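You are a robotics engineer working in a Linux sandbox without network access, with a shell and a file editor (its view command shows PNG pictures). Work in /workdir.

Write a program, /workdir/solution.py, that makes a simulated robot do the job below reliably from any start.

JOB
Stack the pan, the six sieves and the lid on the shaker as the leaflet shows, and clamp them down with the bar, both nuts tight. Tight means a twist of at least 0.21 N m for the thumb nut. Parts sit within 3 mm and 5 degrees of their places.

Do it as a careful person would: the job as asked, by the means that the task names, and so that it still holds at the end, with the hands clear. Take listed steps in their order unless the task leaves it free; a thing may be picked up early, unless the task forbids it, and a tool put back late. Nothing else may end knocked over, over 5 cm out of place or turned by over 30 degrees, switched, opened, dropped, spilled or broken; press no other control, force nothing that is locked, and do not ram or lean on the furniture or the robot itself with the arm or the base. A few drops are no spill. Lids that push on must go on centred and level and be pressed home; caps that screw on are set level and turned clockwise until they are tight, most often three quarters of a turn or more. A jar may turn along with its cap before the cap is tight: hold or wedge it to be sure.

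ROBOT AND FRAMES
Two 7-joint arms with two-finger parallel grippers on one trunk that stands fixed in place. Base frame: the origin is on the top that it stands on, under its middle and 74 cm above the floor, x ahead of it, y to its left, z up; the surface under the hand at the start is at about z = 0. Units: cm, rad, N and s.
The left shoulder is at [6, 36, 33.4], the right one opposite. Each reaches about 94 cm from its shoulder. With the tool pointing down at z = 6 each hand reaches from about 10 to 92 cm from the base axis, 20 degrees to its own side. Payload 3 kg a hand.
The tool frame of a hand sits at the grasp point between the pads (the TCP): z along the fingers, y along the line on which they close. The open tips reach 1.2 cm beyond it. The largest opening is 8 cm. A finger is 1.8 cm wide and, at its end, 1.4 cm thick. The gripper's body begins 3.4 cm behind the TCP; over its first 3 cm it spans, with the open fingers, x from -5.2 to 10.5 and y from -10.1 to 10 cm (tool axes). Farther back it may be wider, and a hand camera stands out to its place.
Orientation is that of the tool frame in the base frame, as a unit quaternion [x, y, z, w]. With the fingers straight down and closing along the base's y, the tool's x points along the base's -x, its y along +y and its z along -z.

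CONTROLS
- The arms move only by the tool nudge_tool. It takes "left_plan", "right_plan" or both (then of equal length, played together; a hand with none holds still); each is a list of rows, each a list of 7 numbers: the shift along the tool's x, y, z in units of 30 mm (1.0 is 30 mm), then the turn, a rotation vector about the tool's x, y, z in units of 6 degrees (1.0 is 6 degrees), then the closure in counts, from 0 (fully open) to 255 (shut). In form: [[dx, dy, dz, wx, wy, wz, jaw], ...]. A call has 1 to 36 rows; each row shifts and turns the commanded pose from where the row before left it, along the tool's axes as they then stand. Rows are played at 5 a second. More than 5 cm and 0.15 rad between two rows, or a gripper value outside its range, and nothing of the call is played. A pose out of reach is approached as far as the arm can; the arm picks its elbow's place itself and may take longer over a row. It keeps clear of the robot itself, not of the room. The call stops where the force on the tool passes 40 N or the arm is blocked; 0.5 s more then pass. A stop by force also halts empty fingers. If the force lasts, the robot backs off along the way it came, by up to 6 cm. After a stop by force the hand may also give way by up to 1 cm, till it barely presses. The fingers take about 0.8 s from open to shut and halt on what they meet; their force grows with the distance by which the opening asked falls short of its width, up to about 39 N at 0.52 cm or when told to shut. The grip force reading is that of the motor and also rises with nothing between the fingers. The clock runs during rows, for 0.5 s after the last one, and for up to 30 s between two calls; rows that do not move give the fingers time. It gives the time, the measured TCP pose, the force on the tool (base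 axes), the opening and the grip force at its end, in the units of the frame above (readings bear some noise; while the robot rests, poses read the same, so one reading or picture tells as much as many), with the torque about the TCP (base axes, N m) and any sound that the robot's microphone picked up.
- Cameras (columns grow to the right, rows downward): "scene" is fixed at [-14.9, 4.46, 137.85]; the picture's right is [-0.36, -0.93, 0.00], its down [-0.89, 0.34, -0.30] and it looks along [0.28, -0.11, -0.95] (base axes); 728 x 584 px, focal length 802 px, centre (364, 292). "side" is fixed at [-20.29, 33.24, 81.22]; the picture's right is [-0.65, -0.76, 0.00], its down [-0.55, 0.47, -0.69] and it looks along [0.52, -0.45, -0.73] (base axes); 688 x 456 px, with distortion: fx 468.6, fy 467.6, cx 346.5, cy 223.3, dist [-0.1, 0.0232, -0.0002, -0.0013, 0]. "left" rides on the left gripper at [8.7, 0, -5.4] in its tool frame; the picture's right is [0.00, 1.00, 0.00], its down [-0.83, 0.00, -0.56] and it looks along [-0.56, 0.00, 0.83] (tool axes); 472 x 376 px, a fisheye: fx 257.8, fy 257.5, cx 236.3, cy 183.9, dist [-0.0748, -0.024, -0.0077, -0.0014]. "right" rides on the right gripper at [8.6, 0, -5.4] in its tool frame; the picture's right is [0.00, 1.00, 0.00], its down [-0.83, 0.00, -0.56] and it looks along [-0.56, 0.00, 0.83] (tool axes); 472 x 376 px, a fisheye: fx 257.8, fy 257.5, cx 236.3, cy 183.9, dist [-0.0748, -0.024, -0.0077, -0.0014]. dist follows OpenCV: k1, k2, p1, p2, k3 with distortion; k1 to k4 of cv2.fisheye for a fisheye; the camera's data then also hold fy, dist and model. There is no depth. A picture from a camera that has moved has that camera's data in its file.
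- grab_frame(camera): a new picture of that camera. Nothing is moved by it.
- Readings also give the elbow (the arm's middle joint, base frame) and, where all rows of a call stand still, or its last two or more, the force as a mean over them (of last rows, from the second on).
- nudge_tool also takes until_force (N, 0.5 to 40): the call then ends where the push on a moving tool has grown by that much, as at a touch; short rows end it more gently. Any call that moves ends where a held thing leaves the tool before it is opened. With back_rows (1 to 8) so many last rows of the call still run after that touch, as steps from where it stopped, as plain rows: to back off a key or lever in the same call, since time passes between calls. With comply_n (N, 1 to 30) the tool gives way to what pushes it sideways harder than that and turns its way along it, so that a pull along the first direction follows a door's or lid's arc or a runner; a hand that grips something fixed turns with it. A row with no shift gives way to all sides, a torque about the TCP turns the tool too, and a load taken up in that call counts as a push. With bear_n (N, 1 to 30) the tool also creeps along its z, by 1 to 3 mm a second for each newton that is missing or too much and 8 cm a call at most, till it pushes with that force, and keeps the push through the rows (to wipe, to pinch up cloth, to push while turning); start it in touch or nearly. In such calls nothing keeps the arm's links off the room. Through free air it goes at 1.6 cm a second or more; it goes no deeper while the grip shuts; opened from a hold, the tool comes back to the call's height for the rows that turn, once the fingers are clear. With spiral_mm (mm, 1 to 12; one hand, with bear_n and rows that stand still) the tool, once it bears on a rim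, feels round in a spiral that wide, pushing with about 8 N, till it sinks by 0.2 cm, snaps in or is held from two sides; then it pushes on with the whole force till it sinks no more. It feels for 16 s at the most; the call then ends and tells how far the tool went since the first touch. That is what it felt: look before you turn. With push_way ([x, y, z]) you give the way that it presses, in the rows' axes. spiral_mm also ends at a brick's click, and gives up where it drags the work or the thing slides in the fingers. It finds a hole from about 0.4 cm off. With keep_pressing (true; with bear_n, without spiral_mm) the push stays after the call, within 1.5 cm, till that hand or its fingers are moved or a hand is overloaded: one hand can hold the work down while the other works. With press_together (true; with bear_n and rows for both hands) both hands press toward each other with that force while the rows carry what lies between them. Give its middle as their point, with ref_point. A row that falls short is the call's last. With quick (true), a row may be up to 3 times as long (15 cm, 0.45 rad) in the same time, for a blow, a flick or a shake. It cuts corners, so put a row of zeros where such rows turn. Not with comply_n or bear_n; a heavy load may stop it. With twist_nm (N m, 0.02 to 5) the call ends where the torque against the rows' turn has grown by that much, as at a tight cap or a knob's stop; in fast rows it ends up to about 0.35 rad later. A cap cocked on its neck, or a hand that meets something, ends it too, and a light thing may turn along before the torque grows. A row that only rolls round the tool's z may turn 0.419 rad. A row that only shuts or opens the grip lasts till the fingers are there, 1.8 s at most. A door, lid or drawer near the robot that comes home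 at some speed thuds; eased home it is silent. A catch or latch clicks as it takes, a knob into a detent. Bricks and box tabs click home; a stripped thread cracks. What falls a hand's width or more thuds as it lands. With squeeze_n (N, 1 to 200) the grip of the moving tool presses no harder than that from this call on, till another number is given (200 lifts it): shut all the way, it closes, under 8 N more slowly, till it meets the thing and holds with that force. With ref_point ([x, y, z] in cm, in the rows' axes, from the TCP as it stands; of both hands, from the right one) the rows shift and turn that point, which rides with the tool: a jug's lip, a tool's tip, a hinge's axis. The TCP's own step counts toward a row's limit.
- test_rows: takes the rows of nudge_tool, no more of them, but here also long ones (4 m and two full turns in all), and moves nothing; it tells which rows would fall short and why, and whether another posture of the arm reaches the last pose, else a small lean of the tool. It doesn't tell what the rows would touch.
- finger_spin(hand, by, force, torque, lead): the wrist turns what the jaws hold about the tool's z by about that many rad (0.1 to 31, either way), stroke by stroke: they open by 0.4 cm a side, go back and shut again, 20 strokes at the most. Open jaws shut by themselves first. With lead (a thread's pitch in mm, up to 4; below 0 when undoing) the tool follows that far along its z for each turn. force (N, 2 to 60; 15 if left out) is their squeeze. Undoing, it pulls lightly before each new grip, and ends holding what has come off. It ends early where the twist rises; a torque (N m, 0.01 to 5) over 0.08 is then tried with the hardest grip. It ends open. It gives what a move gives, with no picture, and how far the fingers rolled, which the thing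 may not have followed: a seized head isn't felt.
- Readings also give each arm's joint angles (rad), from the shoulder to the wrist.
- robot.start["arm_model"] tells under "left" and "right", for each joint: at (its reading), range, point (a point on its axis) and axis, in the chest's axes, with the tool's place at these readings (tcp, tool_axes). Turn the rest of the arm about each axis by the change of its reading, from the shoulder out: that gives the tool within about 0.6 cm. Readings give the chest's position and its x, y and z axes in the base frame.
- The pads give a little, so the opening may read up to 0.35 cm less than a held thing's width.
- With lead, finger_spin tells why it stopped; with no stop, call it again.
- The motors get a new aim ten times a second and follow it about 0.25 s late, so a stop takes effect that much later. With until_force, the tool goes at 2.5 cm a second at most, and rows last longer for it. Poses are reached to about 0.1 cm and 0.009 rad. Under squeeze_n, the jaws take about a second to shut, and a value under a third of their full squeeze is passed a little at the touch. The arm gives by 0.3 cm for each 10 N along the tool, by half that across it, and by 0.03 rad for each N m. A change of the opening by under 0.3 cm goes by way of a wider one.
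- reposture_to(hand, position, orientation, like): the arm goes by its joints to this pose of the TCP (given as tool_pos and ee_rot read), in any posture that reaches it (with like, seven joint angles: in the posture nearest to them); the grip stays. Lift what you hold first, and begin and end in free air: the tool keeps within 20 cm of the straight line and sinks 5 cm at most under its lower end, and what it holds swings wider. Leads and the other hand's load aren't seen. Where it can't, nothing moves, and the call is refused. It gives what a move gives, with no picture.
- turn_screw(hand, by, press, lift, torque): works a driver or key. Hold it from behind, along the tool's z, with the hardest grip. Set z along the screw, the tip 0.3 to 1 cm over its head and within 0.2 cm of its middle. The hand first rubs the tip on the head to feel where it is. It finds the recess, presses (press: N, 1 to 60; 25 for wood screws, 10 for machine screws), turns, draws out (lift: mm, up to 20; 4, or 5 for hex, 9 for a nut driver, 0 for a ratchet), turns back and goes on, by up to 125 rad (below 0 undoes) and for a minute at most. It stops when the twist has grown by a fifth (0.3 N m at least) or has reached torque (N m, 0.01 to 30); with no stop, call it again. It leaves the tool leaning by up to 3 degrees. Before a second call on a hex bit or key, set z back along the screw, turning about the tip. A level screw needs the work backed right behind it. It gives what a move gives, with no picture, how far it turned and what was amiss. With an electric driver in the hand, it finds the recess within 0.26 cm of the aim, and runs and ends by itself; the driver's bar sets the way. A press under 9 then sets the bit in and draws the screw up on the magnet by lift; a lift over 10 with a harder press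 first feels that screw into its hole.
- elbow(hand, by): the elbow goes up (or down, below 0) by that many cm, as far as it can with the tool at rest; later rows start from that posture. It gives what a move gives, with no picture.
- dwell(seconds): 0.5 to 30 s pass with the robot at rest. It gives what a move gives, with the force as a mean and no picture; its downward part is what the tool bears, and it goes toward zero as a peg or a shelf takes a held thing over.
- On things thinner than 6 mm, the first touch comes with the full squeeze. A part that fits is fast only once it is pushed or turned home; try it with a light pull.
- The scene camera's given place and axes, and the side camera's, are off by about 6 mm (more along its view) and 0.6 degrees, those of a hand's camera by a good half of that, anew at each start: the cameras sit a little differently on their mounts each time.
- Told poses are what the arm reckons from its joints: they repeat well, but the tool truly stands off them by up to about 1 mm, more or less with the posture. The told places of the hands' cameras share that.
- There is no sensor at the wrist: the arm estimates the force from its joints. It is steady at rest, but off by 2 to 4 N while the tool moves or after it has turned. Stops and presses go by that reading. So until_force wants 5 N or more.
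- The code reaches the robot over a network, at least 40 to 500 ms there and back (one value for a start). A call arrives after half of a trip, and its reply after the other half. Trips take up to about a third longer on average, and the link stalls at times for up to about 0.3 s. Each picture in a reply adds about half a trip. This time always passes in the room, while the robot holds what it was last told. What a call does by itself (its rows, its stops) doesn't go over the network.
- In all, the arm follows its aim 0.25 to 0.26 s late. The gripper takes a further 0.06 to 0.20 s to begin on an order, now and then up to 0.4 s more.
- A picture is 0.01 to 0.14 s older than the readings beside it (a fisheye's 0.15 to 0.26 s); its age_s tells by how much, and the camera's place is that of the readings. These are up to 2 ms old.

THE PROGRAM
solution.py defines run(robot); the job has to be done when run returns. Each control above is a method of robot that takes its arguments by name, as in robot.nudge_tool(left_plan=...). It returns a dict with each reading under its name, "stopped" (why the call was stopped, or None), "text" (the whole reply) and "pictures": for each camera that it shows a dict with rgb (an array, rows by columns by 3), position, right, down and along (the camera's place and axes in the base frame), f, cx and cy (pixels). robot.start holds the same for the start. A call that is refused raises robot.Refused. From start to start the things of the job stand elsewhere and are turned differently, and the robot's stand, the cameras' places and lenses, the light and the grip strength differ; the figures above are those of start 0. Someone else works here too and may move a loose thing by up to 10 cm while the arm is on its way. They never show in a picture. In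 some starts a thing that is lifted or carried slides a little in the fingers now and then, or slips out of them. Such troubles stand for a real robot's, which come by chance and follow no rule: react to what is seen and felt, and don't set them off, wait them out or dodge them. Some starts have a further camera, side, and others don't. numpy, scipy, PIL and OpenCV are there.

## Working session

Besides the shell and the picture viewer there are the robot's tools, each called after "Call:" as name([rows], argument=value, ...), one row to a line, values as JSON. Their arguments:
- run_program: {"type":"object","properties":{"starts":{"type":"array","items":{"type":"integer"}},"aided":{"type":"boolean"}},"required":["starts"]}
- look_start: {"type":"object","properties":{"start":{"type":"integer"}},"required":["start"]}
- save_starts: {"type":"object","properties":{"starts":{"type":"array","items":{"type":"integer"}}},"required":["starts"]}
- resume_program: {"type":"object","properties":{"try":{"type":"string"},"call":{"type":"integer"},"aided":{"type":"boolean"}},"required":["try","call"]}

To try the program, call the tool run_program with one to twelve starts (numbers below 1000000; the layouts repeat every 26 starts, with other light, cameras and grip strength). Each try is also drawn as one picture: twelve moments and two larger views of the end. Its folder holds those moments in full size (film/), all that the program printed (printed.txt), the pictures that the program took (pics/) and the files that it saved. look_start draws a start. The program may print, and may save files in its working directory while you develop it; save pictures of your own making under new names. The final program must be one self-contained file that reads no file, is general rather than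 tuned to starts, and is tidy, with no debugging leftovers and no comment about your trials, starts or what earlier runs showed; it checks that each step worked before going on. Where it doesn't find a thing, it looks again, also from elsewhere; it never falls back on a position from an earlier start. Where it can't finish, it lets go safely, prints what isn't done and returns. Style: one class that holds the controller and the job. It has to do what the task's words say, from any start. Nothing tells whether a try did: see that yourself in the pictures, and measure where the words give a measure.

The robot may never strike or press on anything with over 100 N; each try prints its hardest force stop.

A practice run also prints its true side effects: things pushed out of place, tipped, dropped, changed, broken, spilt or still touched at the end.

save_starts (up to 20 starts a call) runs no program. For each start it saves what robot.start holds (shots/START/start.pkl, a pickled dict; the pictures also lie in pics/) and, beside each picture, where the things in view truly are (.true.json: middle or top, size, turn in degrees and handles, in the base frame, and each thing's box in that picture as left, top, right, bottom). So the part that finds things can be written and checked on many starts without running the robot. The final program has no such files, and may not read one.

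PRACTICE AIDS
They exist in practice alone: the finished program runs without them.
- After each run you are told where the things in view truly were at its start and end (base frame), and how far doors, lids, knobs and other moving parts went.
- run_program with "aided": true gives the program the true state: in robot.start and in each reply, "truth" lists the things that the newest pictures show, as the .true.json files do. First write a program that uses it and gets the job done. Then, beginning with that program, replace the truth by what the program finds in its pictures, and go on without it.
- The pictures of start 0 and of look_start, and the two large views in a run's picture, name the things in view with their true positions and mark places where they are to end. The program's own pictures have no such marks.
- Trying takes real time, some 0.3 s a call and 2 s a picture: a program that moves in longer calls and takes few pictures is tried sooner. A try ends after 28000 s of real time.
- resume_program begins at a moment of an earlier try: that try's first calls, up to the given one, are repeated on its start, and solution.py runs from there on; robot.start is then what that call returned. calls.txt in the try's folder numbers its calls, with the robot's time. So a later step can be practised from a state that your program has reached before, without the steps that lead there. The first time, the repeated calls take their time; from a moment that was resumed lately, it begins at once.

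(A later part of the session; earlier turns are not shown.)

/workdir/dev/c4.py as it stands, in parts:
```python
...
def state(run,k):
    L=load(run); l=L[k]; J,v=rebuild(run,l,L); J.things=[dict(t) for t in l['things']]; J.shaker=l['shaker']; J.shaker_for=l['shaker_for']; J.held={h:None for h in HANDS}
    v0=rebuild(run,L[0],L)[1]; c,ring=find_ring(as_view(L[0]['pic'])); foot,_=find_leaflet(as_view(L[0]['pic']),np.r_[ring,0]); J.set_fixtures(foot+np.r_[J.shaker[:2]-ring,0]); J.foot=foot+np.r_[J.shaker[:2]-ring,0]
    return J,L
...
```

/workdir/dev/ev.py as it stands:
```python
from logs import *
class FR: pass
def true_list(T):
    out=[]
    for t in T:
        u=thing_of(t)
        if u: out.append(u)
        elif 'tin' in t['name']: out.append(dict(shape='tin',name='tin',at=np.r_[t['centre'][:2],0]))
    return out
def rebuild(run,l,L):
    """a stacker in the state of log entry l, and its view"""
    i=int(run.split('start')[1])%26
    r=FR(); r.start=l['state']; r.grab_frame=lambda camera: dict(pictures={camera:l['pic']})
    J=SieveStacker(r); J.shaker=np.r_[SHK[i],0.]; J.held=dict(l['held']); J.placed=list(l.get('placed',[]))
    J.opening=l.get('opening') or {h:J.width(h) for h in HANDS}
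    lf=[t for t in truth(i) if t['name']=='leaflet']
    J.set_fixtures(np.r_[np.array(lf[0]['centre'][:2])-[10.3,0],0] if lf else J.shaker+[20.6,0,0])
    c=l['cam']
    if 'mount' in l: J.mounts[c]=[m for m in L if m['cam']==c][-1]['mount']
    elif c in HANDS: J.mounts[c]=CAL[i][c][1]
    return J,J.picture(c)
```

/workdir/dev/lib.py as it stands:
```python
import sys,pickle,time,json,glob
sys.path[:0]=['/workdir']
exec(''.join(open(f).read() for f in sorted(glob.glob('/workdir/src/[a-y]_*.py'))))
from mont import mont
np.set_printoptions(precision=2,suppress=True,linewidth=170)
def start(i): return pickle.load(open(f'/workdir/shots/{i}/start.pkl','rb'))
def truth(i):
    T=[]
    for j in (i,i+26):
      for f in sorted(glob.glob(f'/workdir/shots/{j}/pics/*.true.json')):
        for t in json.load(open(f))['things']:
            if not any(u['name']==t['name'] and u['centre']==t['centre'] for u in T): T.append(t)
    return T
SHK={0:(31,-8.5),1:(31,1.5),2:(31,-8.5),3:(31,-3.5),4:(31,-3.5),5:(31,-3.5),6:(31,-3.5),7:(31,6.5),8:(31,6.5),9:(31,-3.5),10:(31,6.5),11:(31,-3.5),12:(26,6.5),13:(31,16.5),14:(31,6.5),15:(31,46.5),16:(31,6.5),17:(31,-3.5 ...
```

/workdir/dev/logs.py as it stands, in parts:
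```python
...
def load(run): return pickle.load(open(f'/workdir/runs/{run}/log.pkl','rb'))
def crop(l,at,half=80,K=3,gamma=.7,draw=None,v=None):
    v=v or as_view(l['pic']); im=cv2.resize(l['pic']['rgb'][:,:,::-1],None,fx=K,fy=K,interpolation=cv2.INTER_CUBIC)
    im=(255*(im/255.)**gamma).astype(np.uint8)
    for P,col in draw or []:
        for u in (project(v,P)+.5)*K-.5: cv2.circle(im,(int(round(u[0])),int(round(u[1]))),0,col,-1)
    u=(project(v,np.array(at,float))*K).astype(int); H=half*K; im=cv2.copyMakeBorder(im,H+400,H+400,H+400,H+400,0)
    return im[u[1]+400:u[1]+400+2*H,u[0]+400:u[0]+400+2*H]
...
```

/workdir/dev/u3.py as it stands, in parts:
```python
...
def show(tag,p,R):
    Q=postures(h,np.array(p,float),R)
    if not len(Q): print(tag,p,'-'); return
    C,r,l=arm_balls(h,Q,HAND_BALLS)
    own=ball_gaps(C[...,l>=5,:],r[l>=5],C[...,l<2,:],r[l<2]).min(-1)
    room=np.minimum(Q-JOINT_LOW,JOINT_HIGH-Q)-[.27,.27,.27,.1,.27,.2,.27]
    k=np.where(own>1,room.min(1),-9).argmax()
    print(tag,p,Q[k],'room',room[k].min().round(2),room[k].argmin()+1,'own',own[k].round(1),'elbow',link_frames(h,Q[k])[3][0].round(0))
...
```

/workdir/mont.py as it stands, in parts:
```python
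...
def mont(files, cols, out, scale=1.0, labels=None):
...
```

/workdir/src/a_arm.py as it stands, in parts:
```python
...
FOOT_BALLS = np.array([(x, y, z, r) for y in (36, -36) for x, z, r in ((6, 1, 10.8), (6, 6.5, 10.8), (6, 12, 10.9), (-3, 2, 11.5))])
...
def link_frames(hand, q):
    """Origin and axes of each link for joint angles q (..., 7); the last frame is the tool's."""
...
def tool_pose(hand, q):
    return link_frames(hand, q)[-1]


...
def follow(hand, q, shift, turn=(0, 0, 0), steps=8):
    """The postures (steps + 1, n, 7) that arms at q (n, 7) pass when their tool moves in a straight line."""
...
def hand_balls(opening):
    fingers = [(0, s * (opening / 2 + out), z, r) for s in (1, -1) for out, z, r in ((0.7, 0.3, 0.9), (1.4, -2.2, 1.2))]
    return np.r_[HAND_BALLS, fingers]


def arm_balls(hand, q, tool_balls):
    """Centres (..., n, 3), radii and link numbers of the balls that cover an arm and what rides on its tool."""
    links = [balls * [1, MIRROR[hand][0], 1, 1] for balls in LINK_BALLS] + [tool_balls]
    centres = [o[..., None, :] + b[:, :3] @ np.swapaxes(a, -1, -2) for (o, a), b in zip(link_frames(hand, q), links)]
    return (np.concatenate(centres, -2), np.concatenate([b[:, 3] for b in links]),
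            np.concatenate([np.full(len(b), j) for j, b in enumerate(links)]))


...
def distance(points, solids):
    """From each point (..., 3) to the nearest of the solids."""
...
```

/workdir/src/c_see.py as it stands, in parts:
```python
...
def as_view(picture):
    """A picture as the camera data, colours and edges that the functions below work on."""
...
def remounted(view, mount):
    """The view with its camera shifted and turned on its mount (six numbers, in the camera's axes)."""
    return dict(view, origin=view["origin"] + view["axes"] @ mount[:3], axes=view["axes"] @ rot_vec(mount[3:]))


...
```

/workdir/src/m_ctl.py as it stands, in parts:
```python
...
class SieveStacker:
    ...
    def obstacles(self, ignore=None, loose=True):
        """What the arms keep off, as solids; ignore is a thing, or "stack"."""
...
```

```bash
cd /workdir; echo "== 66"; awk '/FIND purple/{c++} c==1' runs/037_start66/moves.txt | cut -c1-330 | head -24; echo "== 65"; awk '/FIND nut/{c++} c>=1' runs/037_start65/moves.txt | grep -v "note + \[\] - \[\]" | cut -c1-170 | sed -n '1,22p;58,160p'
```

```text
== 66
FIND purple purple[15.8 26.9] {None: np.float64(0.0), 'purple': np.float64(0.9923153659601429)} 0
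64 repos l [19.7, 36.06, 73.35] w 7.05 F [1.7, 0.3, 0.3] t151 dt3.4 dq0.00  
65 repos r [39.42, -2.13, 55.74] w 7.0 F [4.5, 2.0, 1.4] t154 dt2.4 dq0.01  
66 repos r [15.85, 26.83, 30.06] w 7.0 F [3.9, 2.9, -1.9] t156 dt2.3 dq0.00  
REACH fetch ('right', array([15.81, 26.86,  2.1 ]), 'lean', 30, False, array([ 0.,  0., 28.]), np.float64(3.8)) cpu 0.5
67 PIC 17 right take
   note + [] - []
68 nudge r [15.8, 26.82, 9.13] w 7.7 F [5.3, 4.9, -2.3] t160 dt4.3  
69 PIC 18 right examine
   note + [] - []
EXAMINE True purple[15.5 26.9] [15.47 26.95  0.  ] 
70 nudge r [15.3, 26.92, 9.24] w 7.7 F [4.9, 2.8, -3.1] t165 dt4.5 stopped in row 1 (right hand): the arm was blocked (hand on something outside); the comman ['the right wrist leant on something, up to 37 N']
!! STOP stopped in row 1 (right hand): the arm was blocked (hand on something outside); the comman 70 nudge [15.3, 26.92, 9.24]
71 nudge r [15.2, 26.92, 8.66] w 7.7 F [1.1, -0.4, 1.5] t166 dt1.5  ["right hand out of reach, approached as far as the arm can: row 2 (row 2: the arm would meet the robot's body; short by 0.4 cm and 0.0 rad)", 'the right wrist leant on something, up to 13 N']
!! LIMIT 71
72 nudge r [15.23, 26.9, 8.84] w 7.7 F [-1.1, 1.6, 0.5] t168 dt1.4 stopped in row 1 (right hand): the arm was blocked (hand on something outside); the comman ['the right wrist leant on something, up to 27 N']
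!! STOP stopped in row 1 (right hand): the arm was blocked (hand on something outside); the comman 72 nudge [15.23, 26.9, 8.84]
73 nudge r [15.17, 26.88, 8.92] w 7.7 F [-0.2, 0.1, 2.0] t169 dt1.3 stopped in row 2 (right hand): the arm was blocked; the commanded pose is now the measured ['the right wrist leant on something, up to 13 N']
!! STOP stopped in row 2 (right hand): the arm was blocked; the commanded pose is now the measured 73 nudge [15.17, 26.88, 8.92]
TAKE purple False
!! NOTAKE purple
== 65
FIND nut nut[ 48.9 -17.3] {} 0
301 repos r [48.89, -17.33, 29.62] w 4.4 F [-0.4, -1.1, 0.8] t547 dt2.7 dq0.01  
REACH fetch ('right', array([ 48.86, -17.28,   1.6 ]), 'lean', 0, True, array([ 0.,  0., 28.]), np.float64(2.2)) cpu 0.2
302 PIC 69 right take
303 nudge r [48.86, -17.28, 8.59] w 4.19 F [-1.1, -1.5, 0.6] t550 dt3.5  
304 PIC 70 right examine
EXAMINE True nut[ 48.9 -17.3] [ 48.92 -17.33   0.  ] 
305 nudge r [48.9, -17.29, 5.08] w 4.19 F [-0.8, -1.3, 1.1] t553 dt2.9  
306 nudge r [48.94, -17.3, 1.66] w 4.19 F [-0.6, -0.2, 0.2] t556 dt2.1  
307 nudge r [48.91, -17.32, 1.57] w 2.94 F [-0.8, -0.4, 0.2] t557 dt1.6  
308 nudge r [48.84, -17.33, 8.59] w 2.94 F [-0.6, 0.8, -1.9] t559 dt1.5  
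309 nudge r [48.81, -17.33, 29.66] w 2.94 F [0.5, 0.7, -2.1] t561 dt2.1  
TAKE nut True
310 repos r [30.7, 22.9, 31.08] w 0.0 F [0.6, 0.9, -1.8] t563 dt2.3 dq0.05 stopped (right hand): the held thing left the tool; the commanded pose is now the measured ['he
!! DROP 310 repos [30.7, 22.9, 31.08]
!! SOUND 310 ['heard: thud', 'stopped (right hand): the held thing left the tool; the commanded pose is now the measured one']
REACH seat None cpu 0.0
!! NOREACH seat 310
FIND nut nut[ 21.9 -15.1] {} 0
311 repos r [44.07, 3.29, 21.42] w 0.0 F [0.4, 1.4, -2.3] t566 dt2.5 dq0.02  
312 repos r [30.9, -15.12, 10.65] w 0.0 F [1.9, 0.9, -1.9] t567 dt1.9 dq0.06  
REACH fetch ('right', array([ 21.93, -15.13,   1.6 ]), 'lean', 0, True, array([ 9., -0.,  9.]), np.float64(5.6)) cpu 0.5
342 nudge r [31.02, 22.68, 23.67] w 2.88 F [-1.7, -0.2, 3.2] t782 dt2.4 stopped in row 8 (right hand): the torque grew by the amount asked; the commanded pose is  
343 nudge r [31.03, 22.68, 23.67] w 4.19 F [-1.3, -0.1, 1.2] t783 dt1.1  
WRING 0.5
!! NUT True [18, 18, 4] [0.5]
344 nudge r [31.02, 22.68, 23.67] w 4.19 F [-1.1, -0.2, 0.8] t784 dt0.9  
345 nudge r [31.0, 22.72, 31.1] w 4.19 F [-1.8, -0.6, 1.0] t786 dt1.8  
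346 nudge r [30.88, 22.77, 31.05] w 4.19 F [-0.2, 1.2, 1.2] t787 dt1.3  
347 PIC 74 right inspect_seat
INSPECT nut 0.91 (array([ 0.2 , -0.25, -0.29]), 'tilt', np.float64(2.8), 'match', 0.72) 
348 nudge r [30.88, 22.77, 31.06] w 4.19 F [-0.4, 0.9, 2.0] t788 dt1.3  
349 repos r [44.27, -9.84, 57.81] w 4.19 F [-2.0, 0.5, 2.3] t790 dt1.8 dq0.02  
350 repos r [19.67, -35.9, 73.32] w 4.19 F [-3.3, -0.4, 3.9] t793 dt2.6 dq0.02  
351 PIC 75 scene searches
   note + ['nut[48.1 -1.4]'] - []
352 PIC 76 left searches
353 PIC 77 right searches
FIND nut nut[48.1 -1.4] {} 0
354 repos r [48.08, -1.37, 29.63] w 4.19 F [-3.3, -0.4, 4.3] t801 dt7.8 dq0.08  
REACH fetch ('right', array([48.09, -1.36,  1.6 ]), 'lean', 0, True, array([ 0.,  0., 28.]), np.float64(3.4)) cpu 0.1
355 PIC 78 right take
356 nudge r [48.14, -1.08, 8.59] w 4.19 F [-3.9, -2.1, 3.1] t804 dt3.9  
357 PIC 79 right examine
EXAMINE True nut[48.  -1.2] [47.98 -1.17  0.  ] 
358 nudge r [48.02, -1.17, 5.11] w 4.19 F [-2.5, -1.4, 3.8] t807 dt2.6  
359 nudge r [48.03, -1.18, 1.63] w 4.19 F [-1.4, 1.7, 0.0] t809 dt2.2  
360 nudge r [48.03, -1.2, 1.63] w 2.91 F [0.9, 2.5, 0.2] t811 dt1.6  
361 nudge r [48.05, -1.23, 8.6] w 2.91 F [-0.6, 0.7, -0.4] t812 dt1.5  
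362 nudge r [48.11, -1.43, 29.66] w 2.91 F [-0.4, 0.6, 0.0] t814 dt2.1  
TAKE nut True
363 repos r [30.96, 10.38, 31.04] w 2.91 F [2.2, 1.6, -3.0] t818 dt3.3 dq0.08  
REACH seat ('right', array([30.91, 10.4 , 24.53]), 'lean', None, None, array([0.  , 0.  , 6.47]), np.float64(1.7)) cpu 0.0
364 nudge r [30.97, 10.37, 31.03] w 2.91 F [2.1, 1.6, -2.5] t819 dt1.0  
365 PIC 80 right seat
LOAD match 0.43 slid [0. 0. 0.] [0. 0. 0.] 
AIM nut [30.94 10.36 22.9 ] [0. 0. 0.]
366 nudge r [30.93, 10.37, 26.42] w 2.91 F [2.3, 2.1, -2.0] t820 dt1.4  
367 nudge r [30.93, 10.38, 26.4] w 2.91 F [2.2, 1.9, -2.3] t821 dt0.9  
368 nudge r [30.95, 10.38, 25.55] w 2.91 F [-0.7, 0.3, -0.1] t824 dt2.6 stopped in row 9 (right hand): the force on the tool changed by as much as was asked; the  
369 nudge r [30.83, 10.36, 26.18] w 2.91 F [0.0, 0.0, -1.0] t825 dt0.9  
370 nudge r [31.06, 10.42, 26.12] w 2.91 F [-1.4, -1.0, -0.6] t826 dt0.9  
371 nudge r [31.09, 10.39, 25.57] w 2.91 F [0.8, 0.7, 1.4] t828 dt2.3 stopped in row 8 (right hand): the force on the tool changed by as much as was asked; the  
372 nudge r [31.09, 10.39, 26.17] w 2.91 F [1.6, 0.6, -0.2] t829 dt1.0  
373 nudge r [30.66, 10.42, 26.15] w 2.91 F [1.5, 2.3, 0.1] t830 dt0.9  
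374 nudge r [30.69, 10.44, 25.56] w 2.91 F [-1.7, -2.0, 2.8] t832 dt2.1 stopped in row 7 (right hand): the force on the tool changed by as much as was asked; the  
375 nudge r [30.69, 10.35, 26.21] w 2.91 F [-1.3, -1.5, 0.0] t833 dt0.9  
376 nudge r [30.9, 10.55, 26.15] w 2.91 F [-3.5, -0.9, 1.6] t834 dt0.9  
377 nudge r [30.9, 10.63, 25.51] w 2.91 F [2.5, -1.5, -1.8] t836 dt2.4 stopped in row 9 (right hand): the force on the tool changed by as much as was asked; the  
378 nudge r [30.94, 10.51, 26.17] w 2.91 F [2.1, -0.8, -1.4] t837 dt0.9  
379 nudge r [30.94, 10.12, 26.24] w 2.91 F [1.2, -0.8, -1.5] t838 dt1.0  
380 nudge r [30.97, 10.21, 25.38] w 2.91 F [1.2, 0.1, -0.4] t840 dt2.6 stopped in row 10 (right hand): the force on the tool changed by as much as was asked; the 
381 nudge r [30.81, 10.12, 26.2] w 2.91 F [0.6, 0.1, -1.3] t842 dt1.0  
382 nudge r [31.13, 10.55, 26.24] w 2.91 F [1.7, -0.8, -0.9] t842 dt0.9  
383 nudge r [31.14, 10.6, 25.51] w 2.91 F [1.2, 0.1, 2.8] t845 dt2.4 stopped in row 8 (right hand): the force on the tool changed by as much as was asked; the  
384 nudge r [31.16, 10.64, 26.12] w 2.91 F [-0.4, 0.6, 0.8] t846 dt1.0  
385 nudge r [30.62, 10.6, 26.19] w 2.91 F [0.6, 0.0, 1.5] t847 dt0.9  
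386 nudge r [30.63, 10.67, 25.38] w 2.88 F [0.0, 1.9, -0.4] t849 dt2.6 stopped in row 9 (right hand): the force on the tool changed by as much as was asked; the  
387 nudge r [30.61, 10.66, 26.24] w 2.88 F [-0.1, 1.6, -0.3] t850 dt0.9  
388 nudge r [30.65, 10.08, 26.21] w 2.88 F [0.4, 1.4, 0.7] t851 dt0.9  
389 nudge r [30.65, 10.18, 25.48] w 2.88 F [-2.2, -0.2, 0.6] t854 dt2.4 stopped in row 9 (right hand): the force on the tool changed by as much as was asked; the  
390 nudge r [30.69, 10.02, 26.09] w 2.88 F [1.7, -0.4, -1.6] t854 dt1.0  
391 nudge r [31.14, 10.02, 26.11] w 2.88 F [-2.5, -1.5, -0.9] t855 dt0.9  
392 nudge r [31.12, 10.04, 25.65] w 2.88 F [1.8, 0.7, 1.1] t858 dt2.1 stopped in row 7 (right hand): the force on the tool changed by as much as was asked; the  
393 nudge r [31.27, 10.09, 26.23] w 2.88 F [1.4, -1.2, -1.3] t858 dt0.9  
394 nudge r [30.99, 10.39, 26.18] w 2.88 F [2.1, -0.3, -0.7] t859 dt0.9  
395 nudge r [30.96, 10.38, 25.32] w 2.88 F [-0.9, 0.8, 1.8] t862 dt2.8 stopped in row 10 (right hand): the force on the tool changed by as much as was asked; the 
TOUCH False [ 0.05 -0.02  0.79]
!! FELT 395 10 False [ 0.05 -0.02  0.79]
396 finge r [30.99, 10.31, 24.9] w 1.71 F [-1.8, 1.8, 1.7] t884 dt21.8 the grip shut on nothing ['fingers rolled: 2.793', 'strokes: 2', 'stopped: the grip shut on nothing
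397 nudge r [30.99, 10.31, 24.9] w 4.22 F [-1.7, 1.9, 1.5] t885 dt1.1  
398 nudge r [30.99, 10.31, 24.89] w 4.22 F [0.4, 1.2, 1.8] t886 dt1.1  
399 nudge r [30.98, 10.32, 24.89] w 4.22 F [-0.1, 0.9, -0.2] t887 dt1.1  
400 finge r [30.98, 10.23, 24.68] w 2.91 F [-3.7, 0.7, 3.0] t948 dt61.3  ['fingers rolled: 18.5', 'strokes: 7']
401 nudge r [30.98, 10.23, 24.68] w 4.22 F [-4.0, 0.7, 2.6] t950 dt1.3  
402 nudge r [31.0, 10.2, 24.64] w 4.22 F [-2.6, 0.5, 1.5] t953 dt3.1  
403 nudge r [30.99, 10.23, 24.68] w 4.22 F [-0.8, 1.5, 0.4] t956 dt3.2  
404 finge r [31.03, 10.2, 24.68] w 2.85 F [-4.0, 0.8, 4.3] t1018 dt62.3  ['fingers rolled: 18.5', 'strokes: 7']
405 nudge r [31.03, 10.2, 24.68] w 4.25 F [-4.1, 0.7, 4.2] t1020 dt1.1  
406 nudge r [31.01, 10.18, 24.65] w 4.25 F [-2.6, 0.9, 0.6] t1023 dt3.2  
407 nudge r [31.03, 10.18, 24.6] w 4.25 F [0.4, 0.4, 0.1] t1026 dt3.1  
408 finge r [30.98, 10.23, 24.69] w 2.91 F [-4.8, 0.9, 4.2] t1089 dt62.8  ['fingers rolled: 18.5', 'strokes: 7']
409 nudge r [30.98, 10.23, 24.7] w 4.22 F [-4.8, 1.2, 4.1] t1090 dt1.1  
410 nudge r [30.98, 10.19, 24.64] w 4.22 F [-2.5, 1.9, 1.2] t1093 dt3.1  
411 nudge r [30.95, 10.23, 24.68] w 4.22 F [0.4, 2.8, 0.3] t1096 dt3.2  
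412 nudge r [31.0, 10.24, 23.64] w 4.22 F [-0.7, 1.0, 1.6] t1097 dt0.9  
413 nudge r [31.0, 10.24, 23.64] w 2.91 F [-1.1, 0.7, 1.5] t1098 dt1.6  
414 nudge r [31.04, 10.24, 23.64] w 2.91 F [-1.0, 1.7, -0.5] t1104 dt5.1  
415 nudge r [31.03, 10.24, 23.64] w 4.22 F [-0.9, 1.8, -1.9] t1105 dt1.1  
416 nudge r [31.03, 10.24, 23.62] w 4.22 F [1.7, -0.1, -1.0] t1107 dt1.9  
417 nudge r [31.02, 10.24, 23.61] w 2.85 F [1.7, -0.5, -1.5] t1108 dt1.6  
418 nudge r [31.03, 10.24, 23.62] w 2.85 F [-2.5, -0.1, 0.5] t1112 dt3.6  
419 nudge r [31.03, 10.25, 23.62] w 4.15 F [-2.3, -0.1, 0.4] t1113 dt1.0  
420 nudge r [31.05, 10.22, 23.6] w 4.15 F [-0.4, 1.8, 0.9] t1115 dt2.0  
421 nudge r [31.04, 10.21, 23.61] w 2.91 F [-0.9, 1.0, 1.5] t1117 dt1.8  
422 nudge r [31.02, 10.21, 23.59] w 2.91 F [-1.0, 0.5, -0.1] t1120 dt3.5  
423 nudge r [31.02, 10.21, 23.62] w 4.22 F [-0.6, 0.4, 0.6] t1121 dt1.1  
424 nudge r [31.02, 10.23, 23.61] w 4.22 F [0.6, 0.7, -1.0] t1123 dt1.9  
425 nudge r [31.02, 10.23, 23.6] w 2.91 F [0.5, 0.4, -1.4] t1125 dt1.6  
426 nudge r [31.03, 10.22, 23.6] w 2.91 F [-1.4, -1.2, 2.7] t1128 dt3.5  
427 nudge r [31.03, 10.22, 23.59] w 4.22 F [-1.6, -1.1, 2.8] t1129 dt1.1  
428 nudge r [31.03, 10.24, 23.66] w 4.22 F [-1.6, 1.2, 0.6] t1131 dt1.9  
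429 nudge r [31.03, 10.24, 23.65] w 2.85 F [-1.0, 1.0, 0.4] t1132 dt1.3  
430 nudge r [31.03, 10.24, 23.65] w 2.85 F [-0.3, -2.0, -0.3] t1136 dt3.5  
431 nudge r [31.03, 10.24, 23.64] w 4.25 F [-0.3, -2.1, -0.3] t1137 dt1.1  
```

```bash
cd /workdir/dev; cat > c9.py <<'E'
from logs import *
L=load('037_start65'); ims=[]
for k,at in ((70,(48.9,-17.3,1)),(79,(48,-1.2,1)),(74,(31,22.7,23)),(81,(31,10.3,23)),(80,None),(73,None)):
    l=L[k]; v=remounted(as_view(l['pic']),l['mount'])
    if at is None: at=np.array(l['state'][l['cam']+'_tool_pos'])
    ims.append(crop(l,at,50,4,.5,v=v))
mont(ims,3,'/workdir/v/show.png',1.0,['upright on bench','dropped one','first seated','second seated','dropped held','first held'])
E
python c9.py; tail -22 ../runs/037_start65/moves.txt | cut -c1-200; cat > c10.py <<'E'
from c4 import *
J,L=state('037_start66',18); st=L[18]['state']; q=np.array(st['right_joint angles']); ql=np.array(st['left_joint angles']); print(q,ql,st['right_ee_rot'])
for sh in ((0,0,0),(-.35,.1,-.5),(-.35,.1,-3),(-.35,.1,-7)):
    p=follow('right',q[None],sh)[-1][0]
    c,r,link=arm_balls('right',p,hand_balls(7.7)); o,orad,ol=arm_balls('left',ql,hand_balls(8))
    g=np.linalg.norm(c[:,None]-o,axis=2)-r[:,None]-orad; i,j=np.unravel_index(g.argmin(),g.shape)
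    f=np.linalg.norm(c[:,None]-FOOT_BALLS[:,:3],axis=2)-r[:,None]-FOOT_BALLS[:,3]; a,b=np.unravel_index(f.argmin(),f.shape)
    print(sh,'arm',g.min().round(2),link[i],c[i],r[i],o[j],orad[j],'foot',f.min().round(2),link[a],c[a],r[a],FOOT_BALLS[b],'fix',(distance(c,J.obstacles())-r)[link>2].min().round(2))
print(link_frames('right',q)[5][0],tool_pose('right',q))
E
python c10.py
```

```text
424 nudge r [31.02, 10.23, 23.61] w 4.22 F [0.6, 0.7, -1.0] t1123 dt1.9  
425 nudge r [31.02, 10.23, 23.6] w 2.91 F [0.5, 0.4, -1.4] t1125 dt1.6  
426 nudge r [31.03, 10.22, 23.6] w 2.91 F [-1.4, -1.2, 2.7] t1128 dt3.5  
427 nudge r [31.03, 10.22, 23.59] w 4.22 F [-1.6, -1.1, 2.8] t1129 dt1.1  
428 nudge r [31.03, 10.24, 23.66] w 4.22 F [-1.6, 1.2, 0.6] t1131 dt1.9  
429 nudge r [31.03, 10.24, 23.65] w 2.85 F [-1.0, 1.0, 0.4] t1132 dt1.3  
430 nudge r [31.03, 10.24, 23.65] w 2.85 F [-0.3, -2.0, -0.3] t1136 dt3.5  
431 nudge r [31.03, 10.24, 23.64] w 4.25 F [-0.3, -2.1, -0.3] t1137 dt1.1  
432 nudge r [31.02, 10.2, 23.63] w 4.25 F [1.4, -0.9, -0.1] t1139 dt1.9  
433 nudge r [31.01, 10.22, 23.64] w 2.91 F [0.7, -0.1, 0.2] t1140 dt1.2  
434 nudge r [31.04, 10.2, 23.64] w 2.91 F [0.1, -0.8, -0.3] t1144 dt3.4 stopped in row 9 (right hand): the torque grew by the amount asked; the commanded pose is  
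435 nudge r [31.04, 10.2, 23.63] w 4.22 F [-0.1, -1.1, -0.7] t1145 dt1.1  
WRING 0.3
!! NUT True [3, 18, 18, 18] [0.3]
436 nudge r [31.04, 10.2, 23.64] w 4.22 F [-0.1, -0.8, -0.5] t1146 dt0.9  
437 nudge r [31.06, 10.16, 31.03] w 4.22 F [-1.7, -0.7, -0.5] t1147 dt1.7  
438 nudge r [30.91, 10.35, 31.03] w 4.22 F [0.4, -2.1, -0.6] t1149 dt1.5  
439 PIC 81 right inspect_seat
INSPECT nut 1.45 (array([ 0.36, -0.36, -0.04]), 'tilt', np.float64(2.0), 'match', 0.36) 
440 nudge r [30.93, 10.35, 31.03] w 4.22 F [0.3, -2.5, 0.2] t1150 dt1.4  
441 repos r [19.69, -36.02, 73.33] w 4.22 F [-2.0, -1.7, 1.1] t1153 dt2.7 dq0.02  
!! clock 1153 calls 441 pics 82 cpu 106
[ 0.76  0.72  0.6   1.91  0.26  0.61 -1.76] [ 0.   -0.8  -0.    1.6   0.    2.34  0.  ] [0.951, -0.166, -0.256, -0.046]
(0, 0, 0) arm 1.96 4 [15.4  19.38 31.76] 5.4 [ 5.98 29.   33.4 ] 6.2 foot -9.2 0 [  6.  -36.   19.4] 5.7 [  6.  -36.   12.   10.9] fix 5.11
(-0.35, 0.1, -0.5) arm 1.74 4 [15.06 19.46 31.25] 5.4 [ 5.98 29.   33.4 ] 6.2 foot -9.2 0 [  6.  -36.   19.4] 5.7 [  6.  -36.   12.   10.9] fix 4.78
(-0.35, 0.1, -3) arm 2.23 4 [15.02 19.61 28.8 ] 5.4 [ 5.98 29.   33.4 ] 6.2 foot -9.2 0 [  6.  -36.   19.4] 5.7 [  6.  -36.   12.   10.9] fix 2.77
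(-0.35, 0.1, -7) arm 3.81 4 [14.97 19.85 24.87] 5.4 [ 5.98 29.   33.4 ] 6.2 foot -9.2 0 [  6.  -36.   19.4] 5.7 [  6.  -36.   12.   10.9] fix 0.72
[21.25 15.62 27.81] (array([15.78, 26.8 ,  9.07]), array([[ 0.81, -0.34, -0.47],
       [-0.29, -0.94,  0.17],
       [-0.5 , -0.  , -0.86]]))
```

View /workdir/v/show.png

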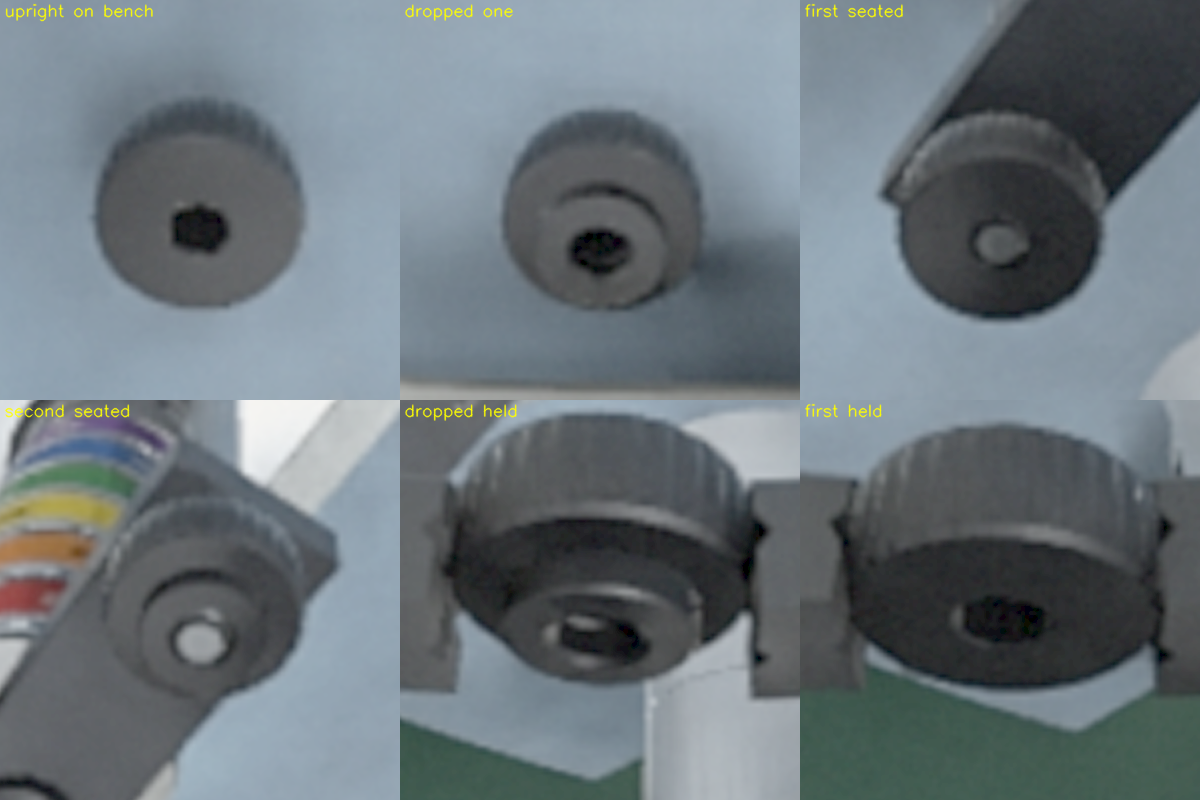

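```bash
cd /workdir/dev; cat > c9.py <<'E'
from logs import *
import os
for f in sorted(glob.glob('/workdir/runs/0[0-3]*/log.pkl')):
    run=f.split('/')[-2]
    try: L=load(run)
    except Exception as e: continue
    seen={}
    for k,l in enumerate(L):
        if not isinstance(l,dict): break
        for t in l.get('truth') or []:
            if (t.get('tilt') or 0)>60: seen.setdefault((t['name'],tuple(t['centre']),t['tilt']),[]).append(k)
    if seen: print(run,{k:v[:8] for k,v in list(seen.items())[:4]})
E
python c9.py; cd ..; grep -l "leant" runs/*/moves.txt; grep -n -B3 -A3 "LIMIT" runs/037_start69/moves.txt | cut -c1-260;  awk '/FIND nut/{c++} c==2' runs/037_start69/moves.txt | head -5 | cut -c1-200; cat dev/kin.py | head -30; ls dev/rig.py dev/geo.py
```

```text
018_start15 {('sieve lid', (28.2, -10.6, 1.6), 136): [83, 84, 85, 86], ('sieve lid', (28.1, -11.0, 1.8), 130): [87], ('sieve lid', (30.8, -9.1, 1.6), 136): [88, 89, 90, 91, 92, 93], ('sieve lid', (30.8, -9.6, 2.0), 126): [94]}
runs/037_start66/moves.txt
429-!! DRAG nut 281 [ 33.41 -14.28   0.  ] [-4.5  -5.36  0.  ] [ 28.8  -19.18   0.  ] lean 0.5
430-282 nudge r [33.4, -14.34, 10.32] w 0.0 F [-0.8, 0.6, 0.8] t648 dt1.1  
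431-283 nudge r [33.32, -14.28, 19.14] w 0.0 F [-0.6, -0.1, -0.4] t649 dt1.6  ['right hand out of reach, approached as far as the arm can: row 4 (row 4: joint 5, 6 at its end (1 is at the shoulder); short by 3.1 cm and 0.0 rad)']
432:!! LIMIT 283
433-TAKE nut False
434-!! NOTAKE nut
435-FIND nut nut[ 28.8 -19.2] {} 1
FIND nut nut[ 33.4 -14.2] {} 0
271 repos r [49.72, -59.81, 48.53] w 4.15 F [2.9, -1.5, -4.1] t626 dt4.1 dq0.00  
272 repos r [44.12, -34.22, 12.63] w 4.15 F [0.2, -0.6, -2.1] t630 dt3.2 dq0.03  
273 repos r [33.41, -14.12, 31.3] w 4.15 F [-3.6, -0.7, -0.2] t632 dt2.5 dq0.04  
REACH fetch ('right', array([ 33.37, -14.17,   3.28]), 'lean', 29, None, array([ 0.,  0., 28.]), np.float64(7.1)) cpu 0.9
import numpy as np
from scipy.spatial.transform import Rotation as Rot
SH={'left':np.array([6,36,33.4]),'right':np.array([6,-36,33.4])}
LO=np.array([-2.86234,-1.72788,-2.86234,0.10472,-2.86234,-0.57596,-3.64774]); HI=np.array([2.86234,1.72788,2.86234,3.03687,2.86234,3.12414,2.07694])
SG={'left':np.array([-1,1,-1,1,-1,1,-1.]),'right':np.ones(7)}
UP=np.array([8.25,0,31.6]); FORE=np.array([-8.25,0,38.4]); HAND=np.array([-8.8,0,20.7])
def rz(a):
    a=np.asarray(a,float); c,s,o,z=np.cos(a),np.sin(a),np.ones_like(a),np.zeros_like(a)
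    return np.stack([c,-s,z,s,c,z,z,z,o],-1).reshape(a.shape+(3,3))
def ry(a):
    a=np.asarray(a,float); c,s,o,z=np.cos(a),np.sin(a),np.ones_like(a),np.zeros_like(a)
    return np.stack([c,z,s,z,o,z,-s,z,c],-1).reshape(a.shape+(3,3))
def fk(h,q):
    q=np.asarray(q)*SG[h]
    R3=rz(q[...,0])@ry(q[...,1])@rz(q[...,2]); R4=R3@ry(q[...,3]); R5=R4@rz(q[...,4]); R6=R5@ry(q[...,5]); R7=R6@rz(q[...,6])
    E=SH[h]+R3@UP; W=E+R4@FORE; T=W+R6@HAND
    return T,R7,E,W
def ik(h,p,R,n=96):
    q7=np.linspace(LO[6],HI[6],n)*SG[h][6]
    R6=R@rz(-q7); v=SH[h]-(p-R6@HAND)
    a,b=np.linalg.norm(UP),np.linalg.norm(FORE)
    c=((v*v).sum(-1)-a*a-b*b)/(2*a*b); ok=np.abs(c)<1
    q4=np.arccos(np.clip(c,-1,1))+np.arctan2(UP[0],UP[2])-np.arctan2(FORE[0],FORE[2])
    v4=-FORE-ry(-q4)@UP; v6=np.einsum('nji,nj->ni',R6,v)
    c=v4[:,2]/np.hypot(v6[:,0],v6[:,2]); ok&=np.abs(c)<1
    out=[]
    for s6 in(1,-1):
        q6=-np.arctan2(v6[:,0],v6[:,2])+s6*np.arccos(np.clip(c,-1,1)); q6=(q6+1.87)%(2*np.pi)-1.87
        v5=np.einsum('nij,nj->ni',ry(q6),v6)
        q5=np.arctan2(v4[:,1],v4[:,0])-np.arctan2(v5[:,1],v5[:,0]); q5=(q5+np.pi)%(2*np.pi)-np.pi
dev/geo.py
dev/rig.py
```

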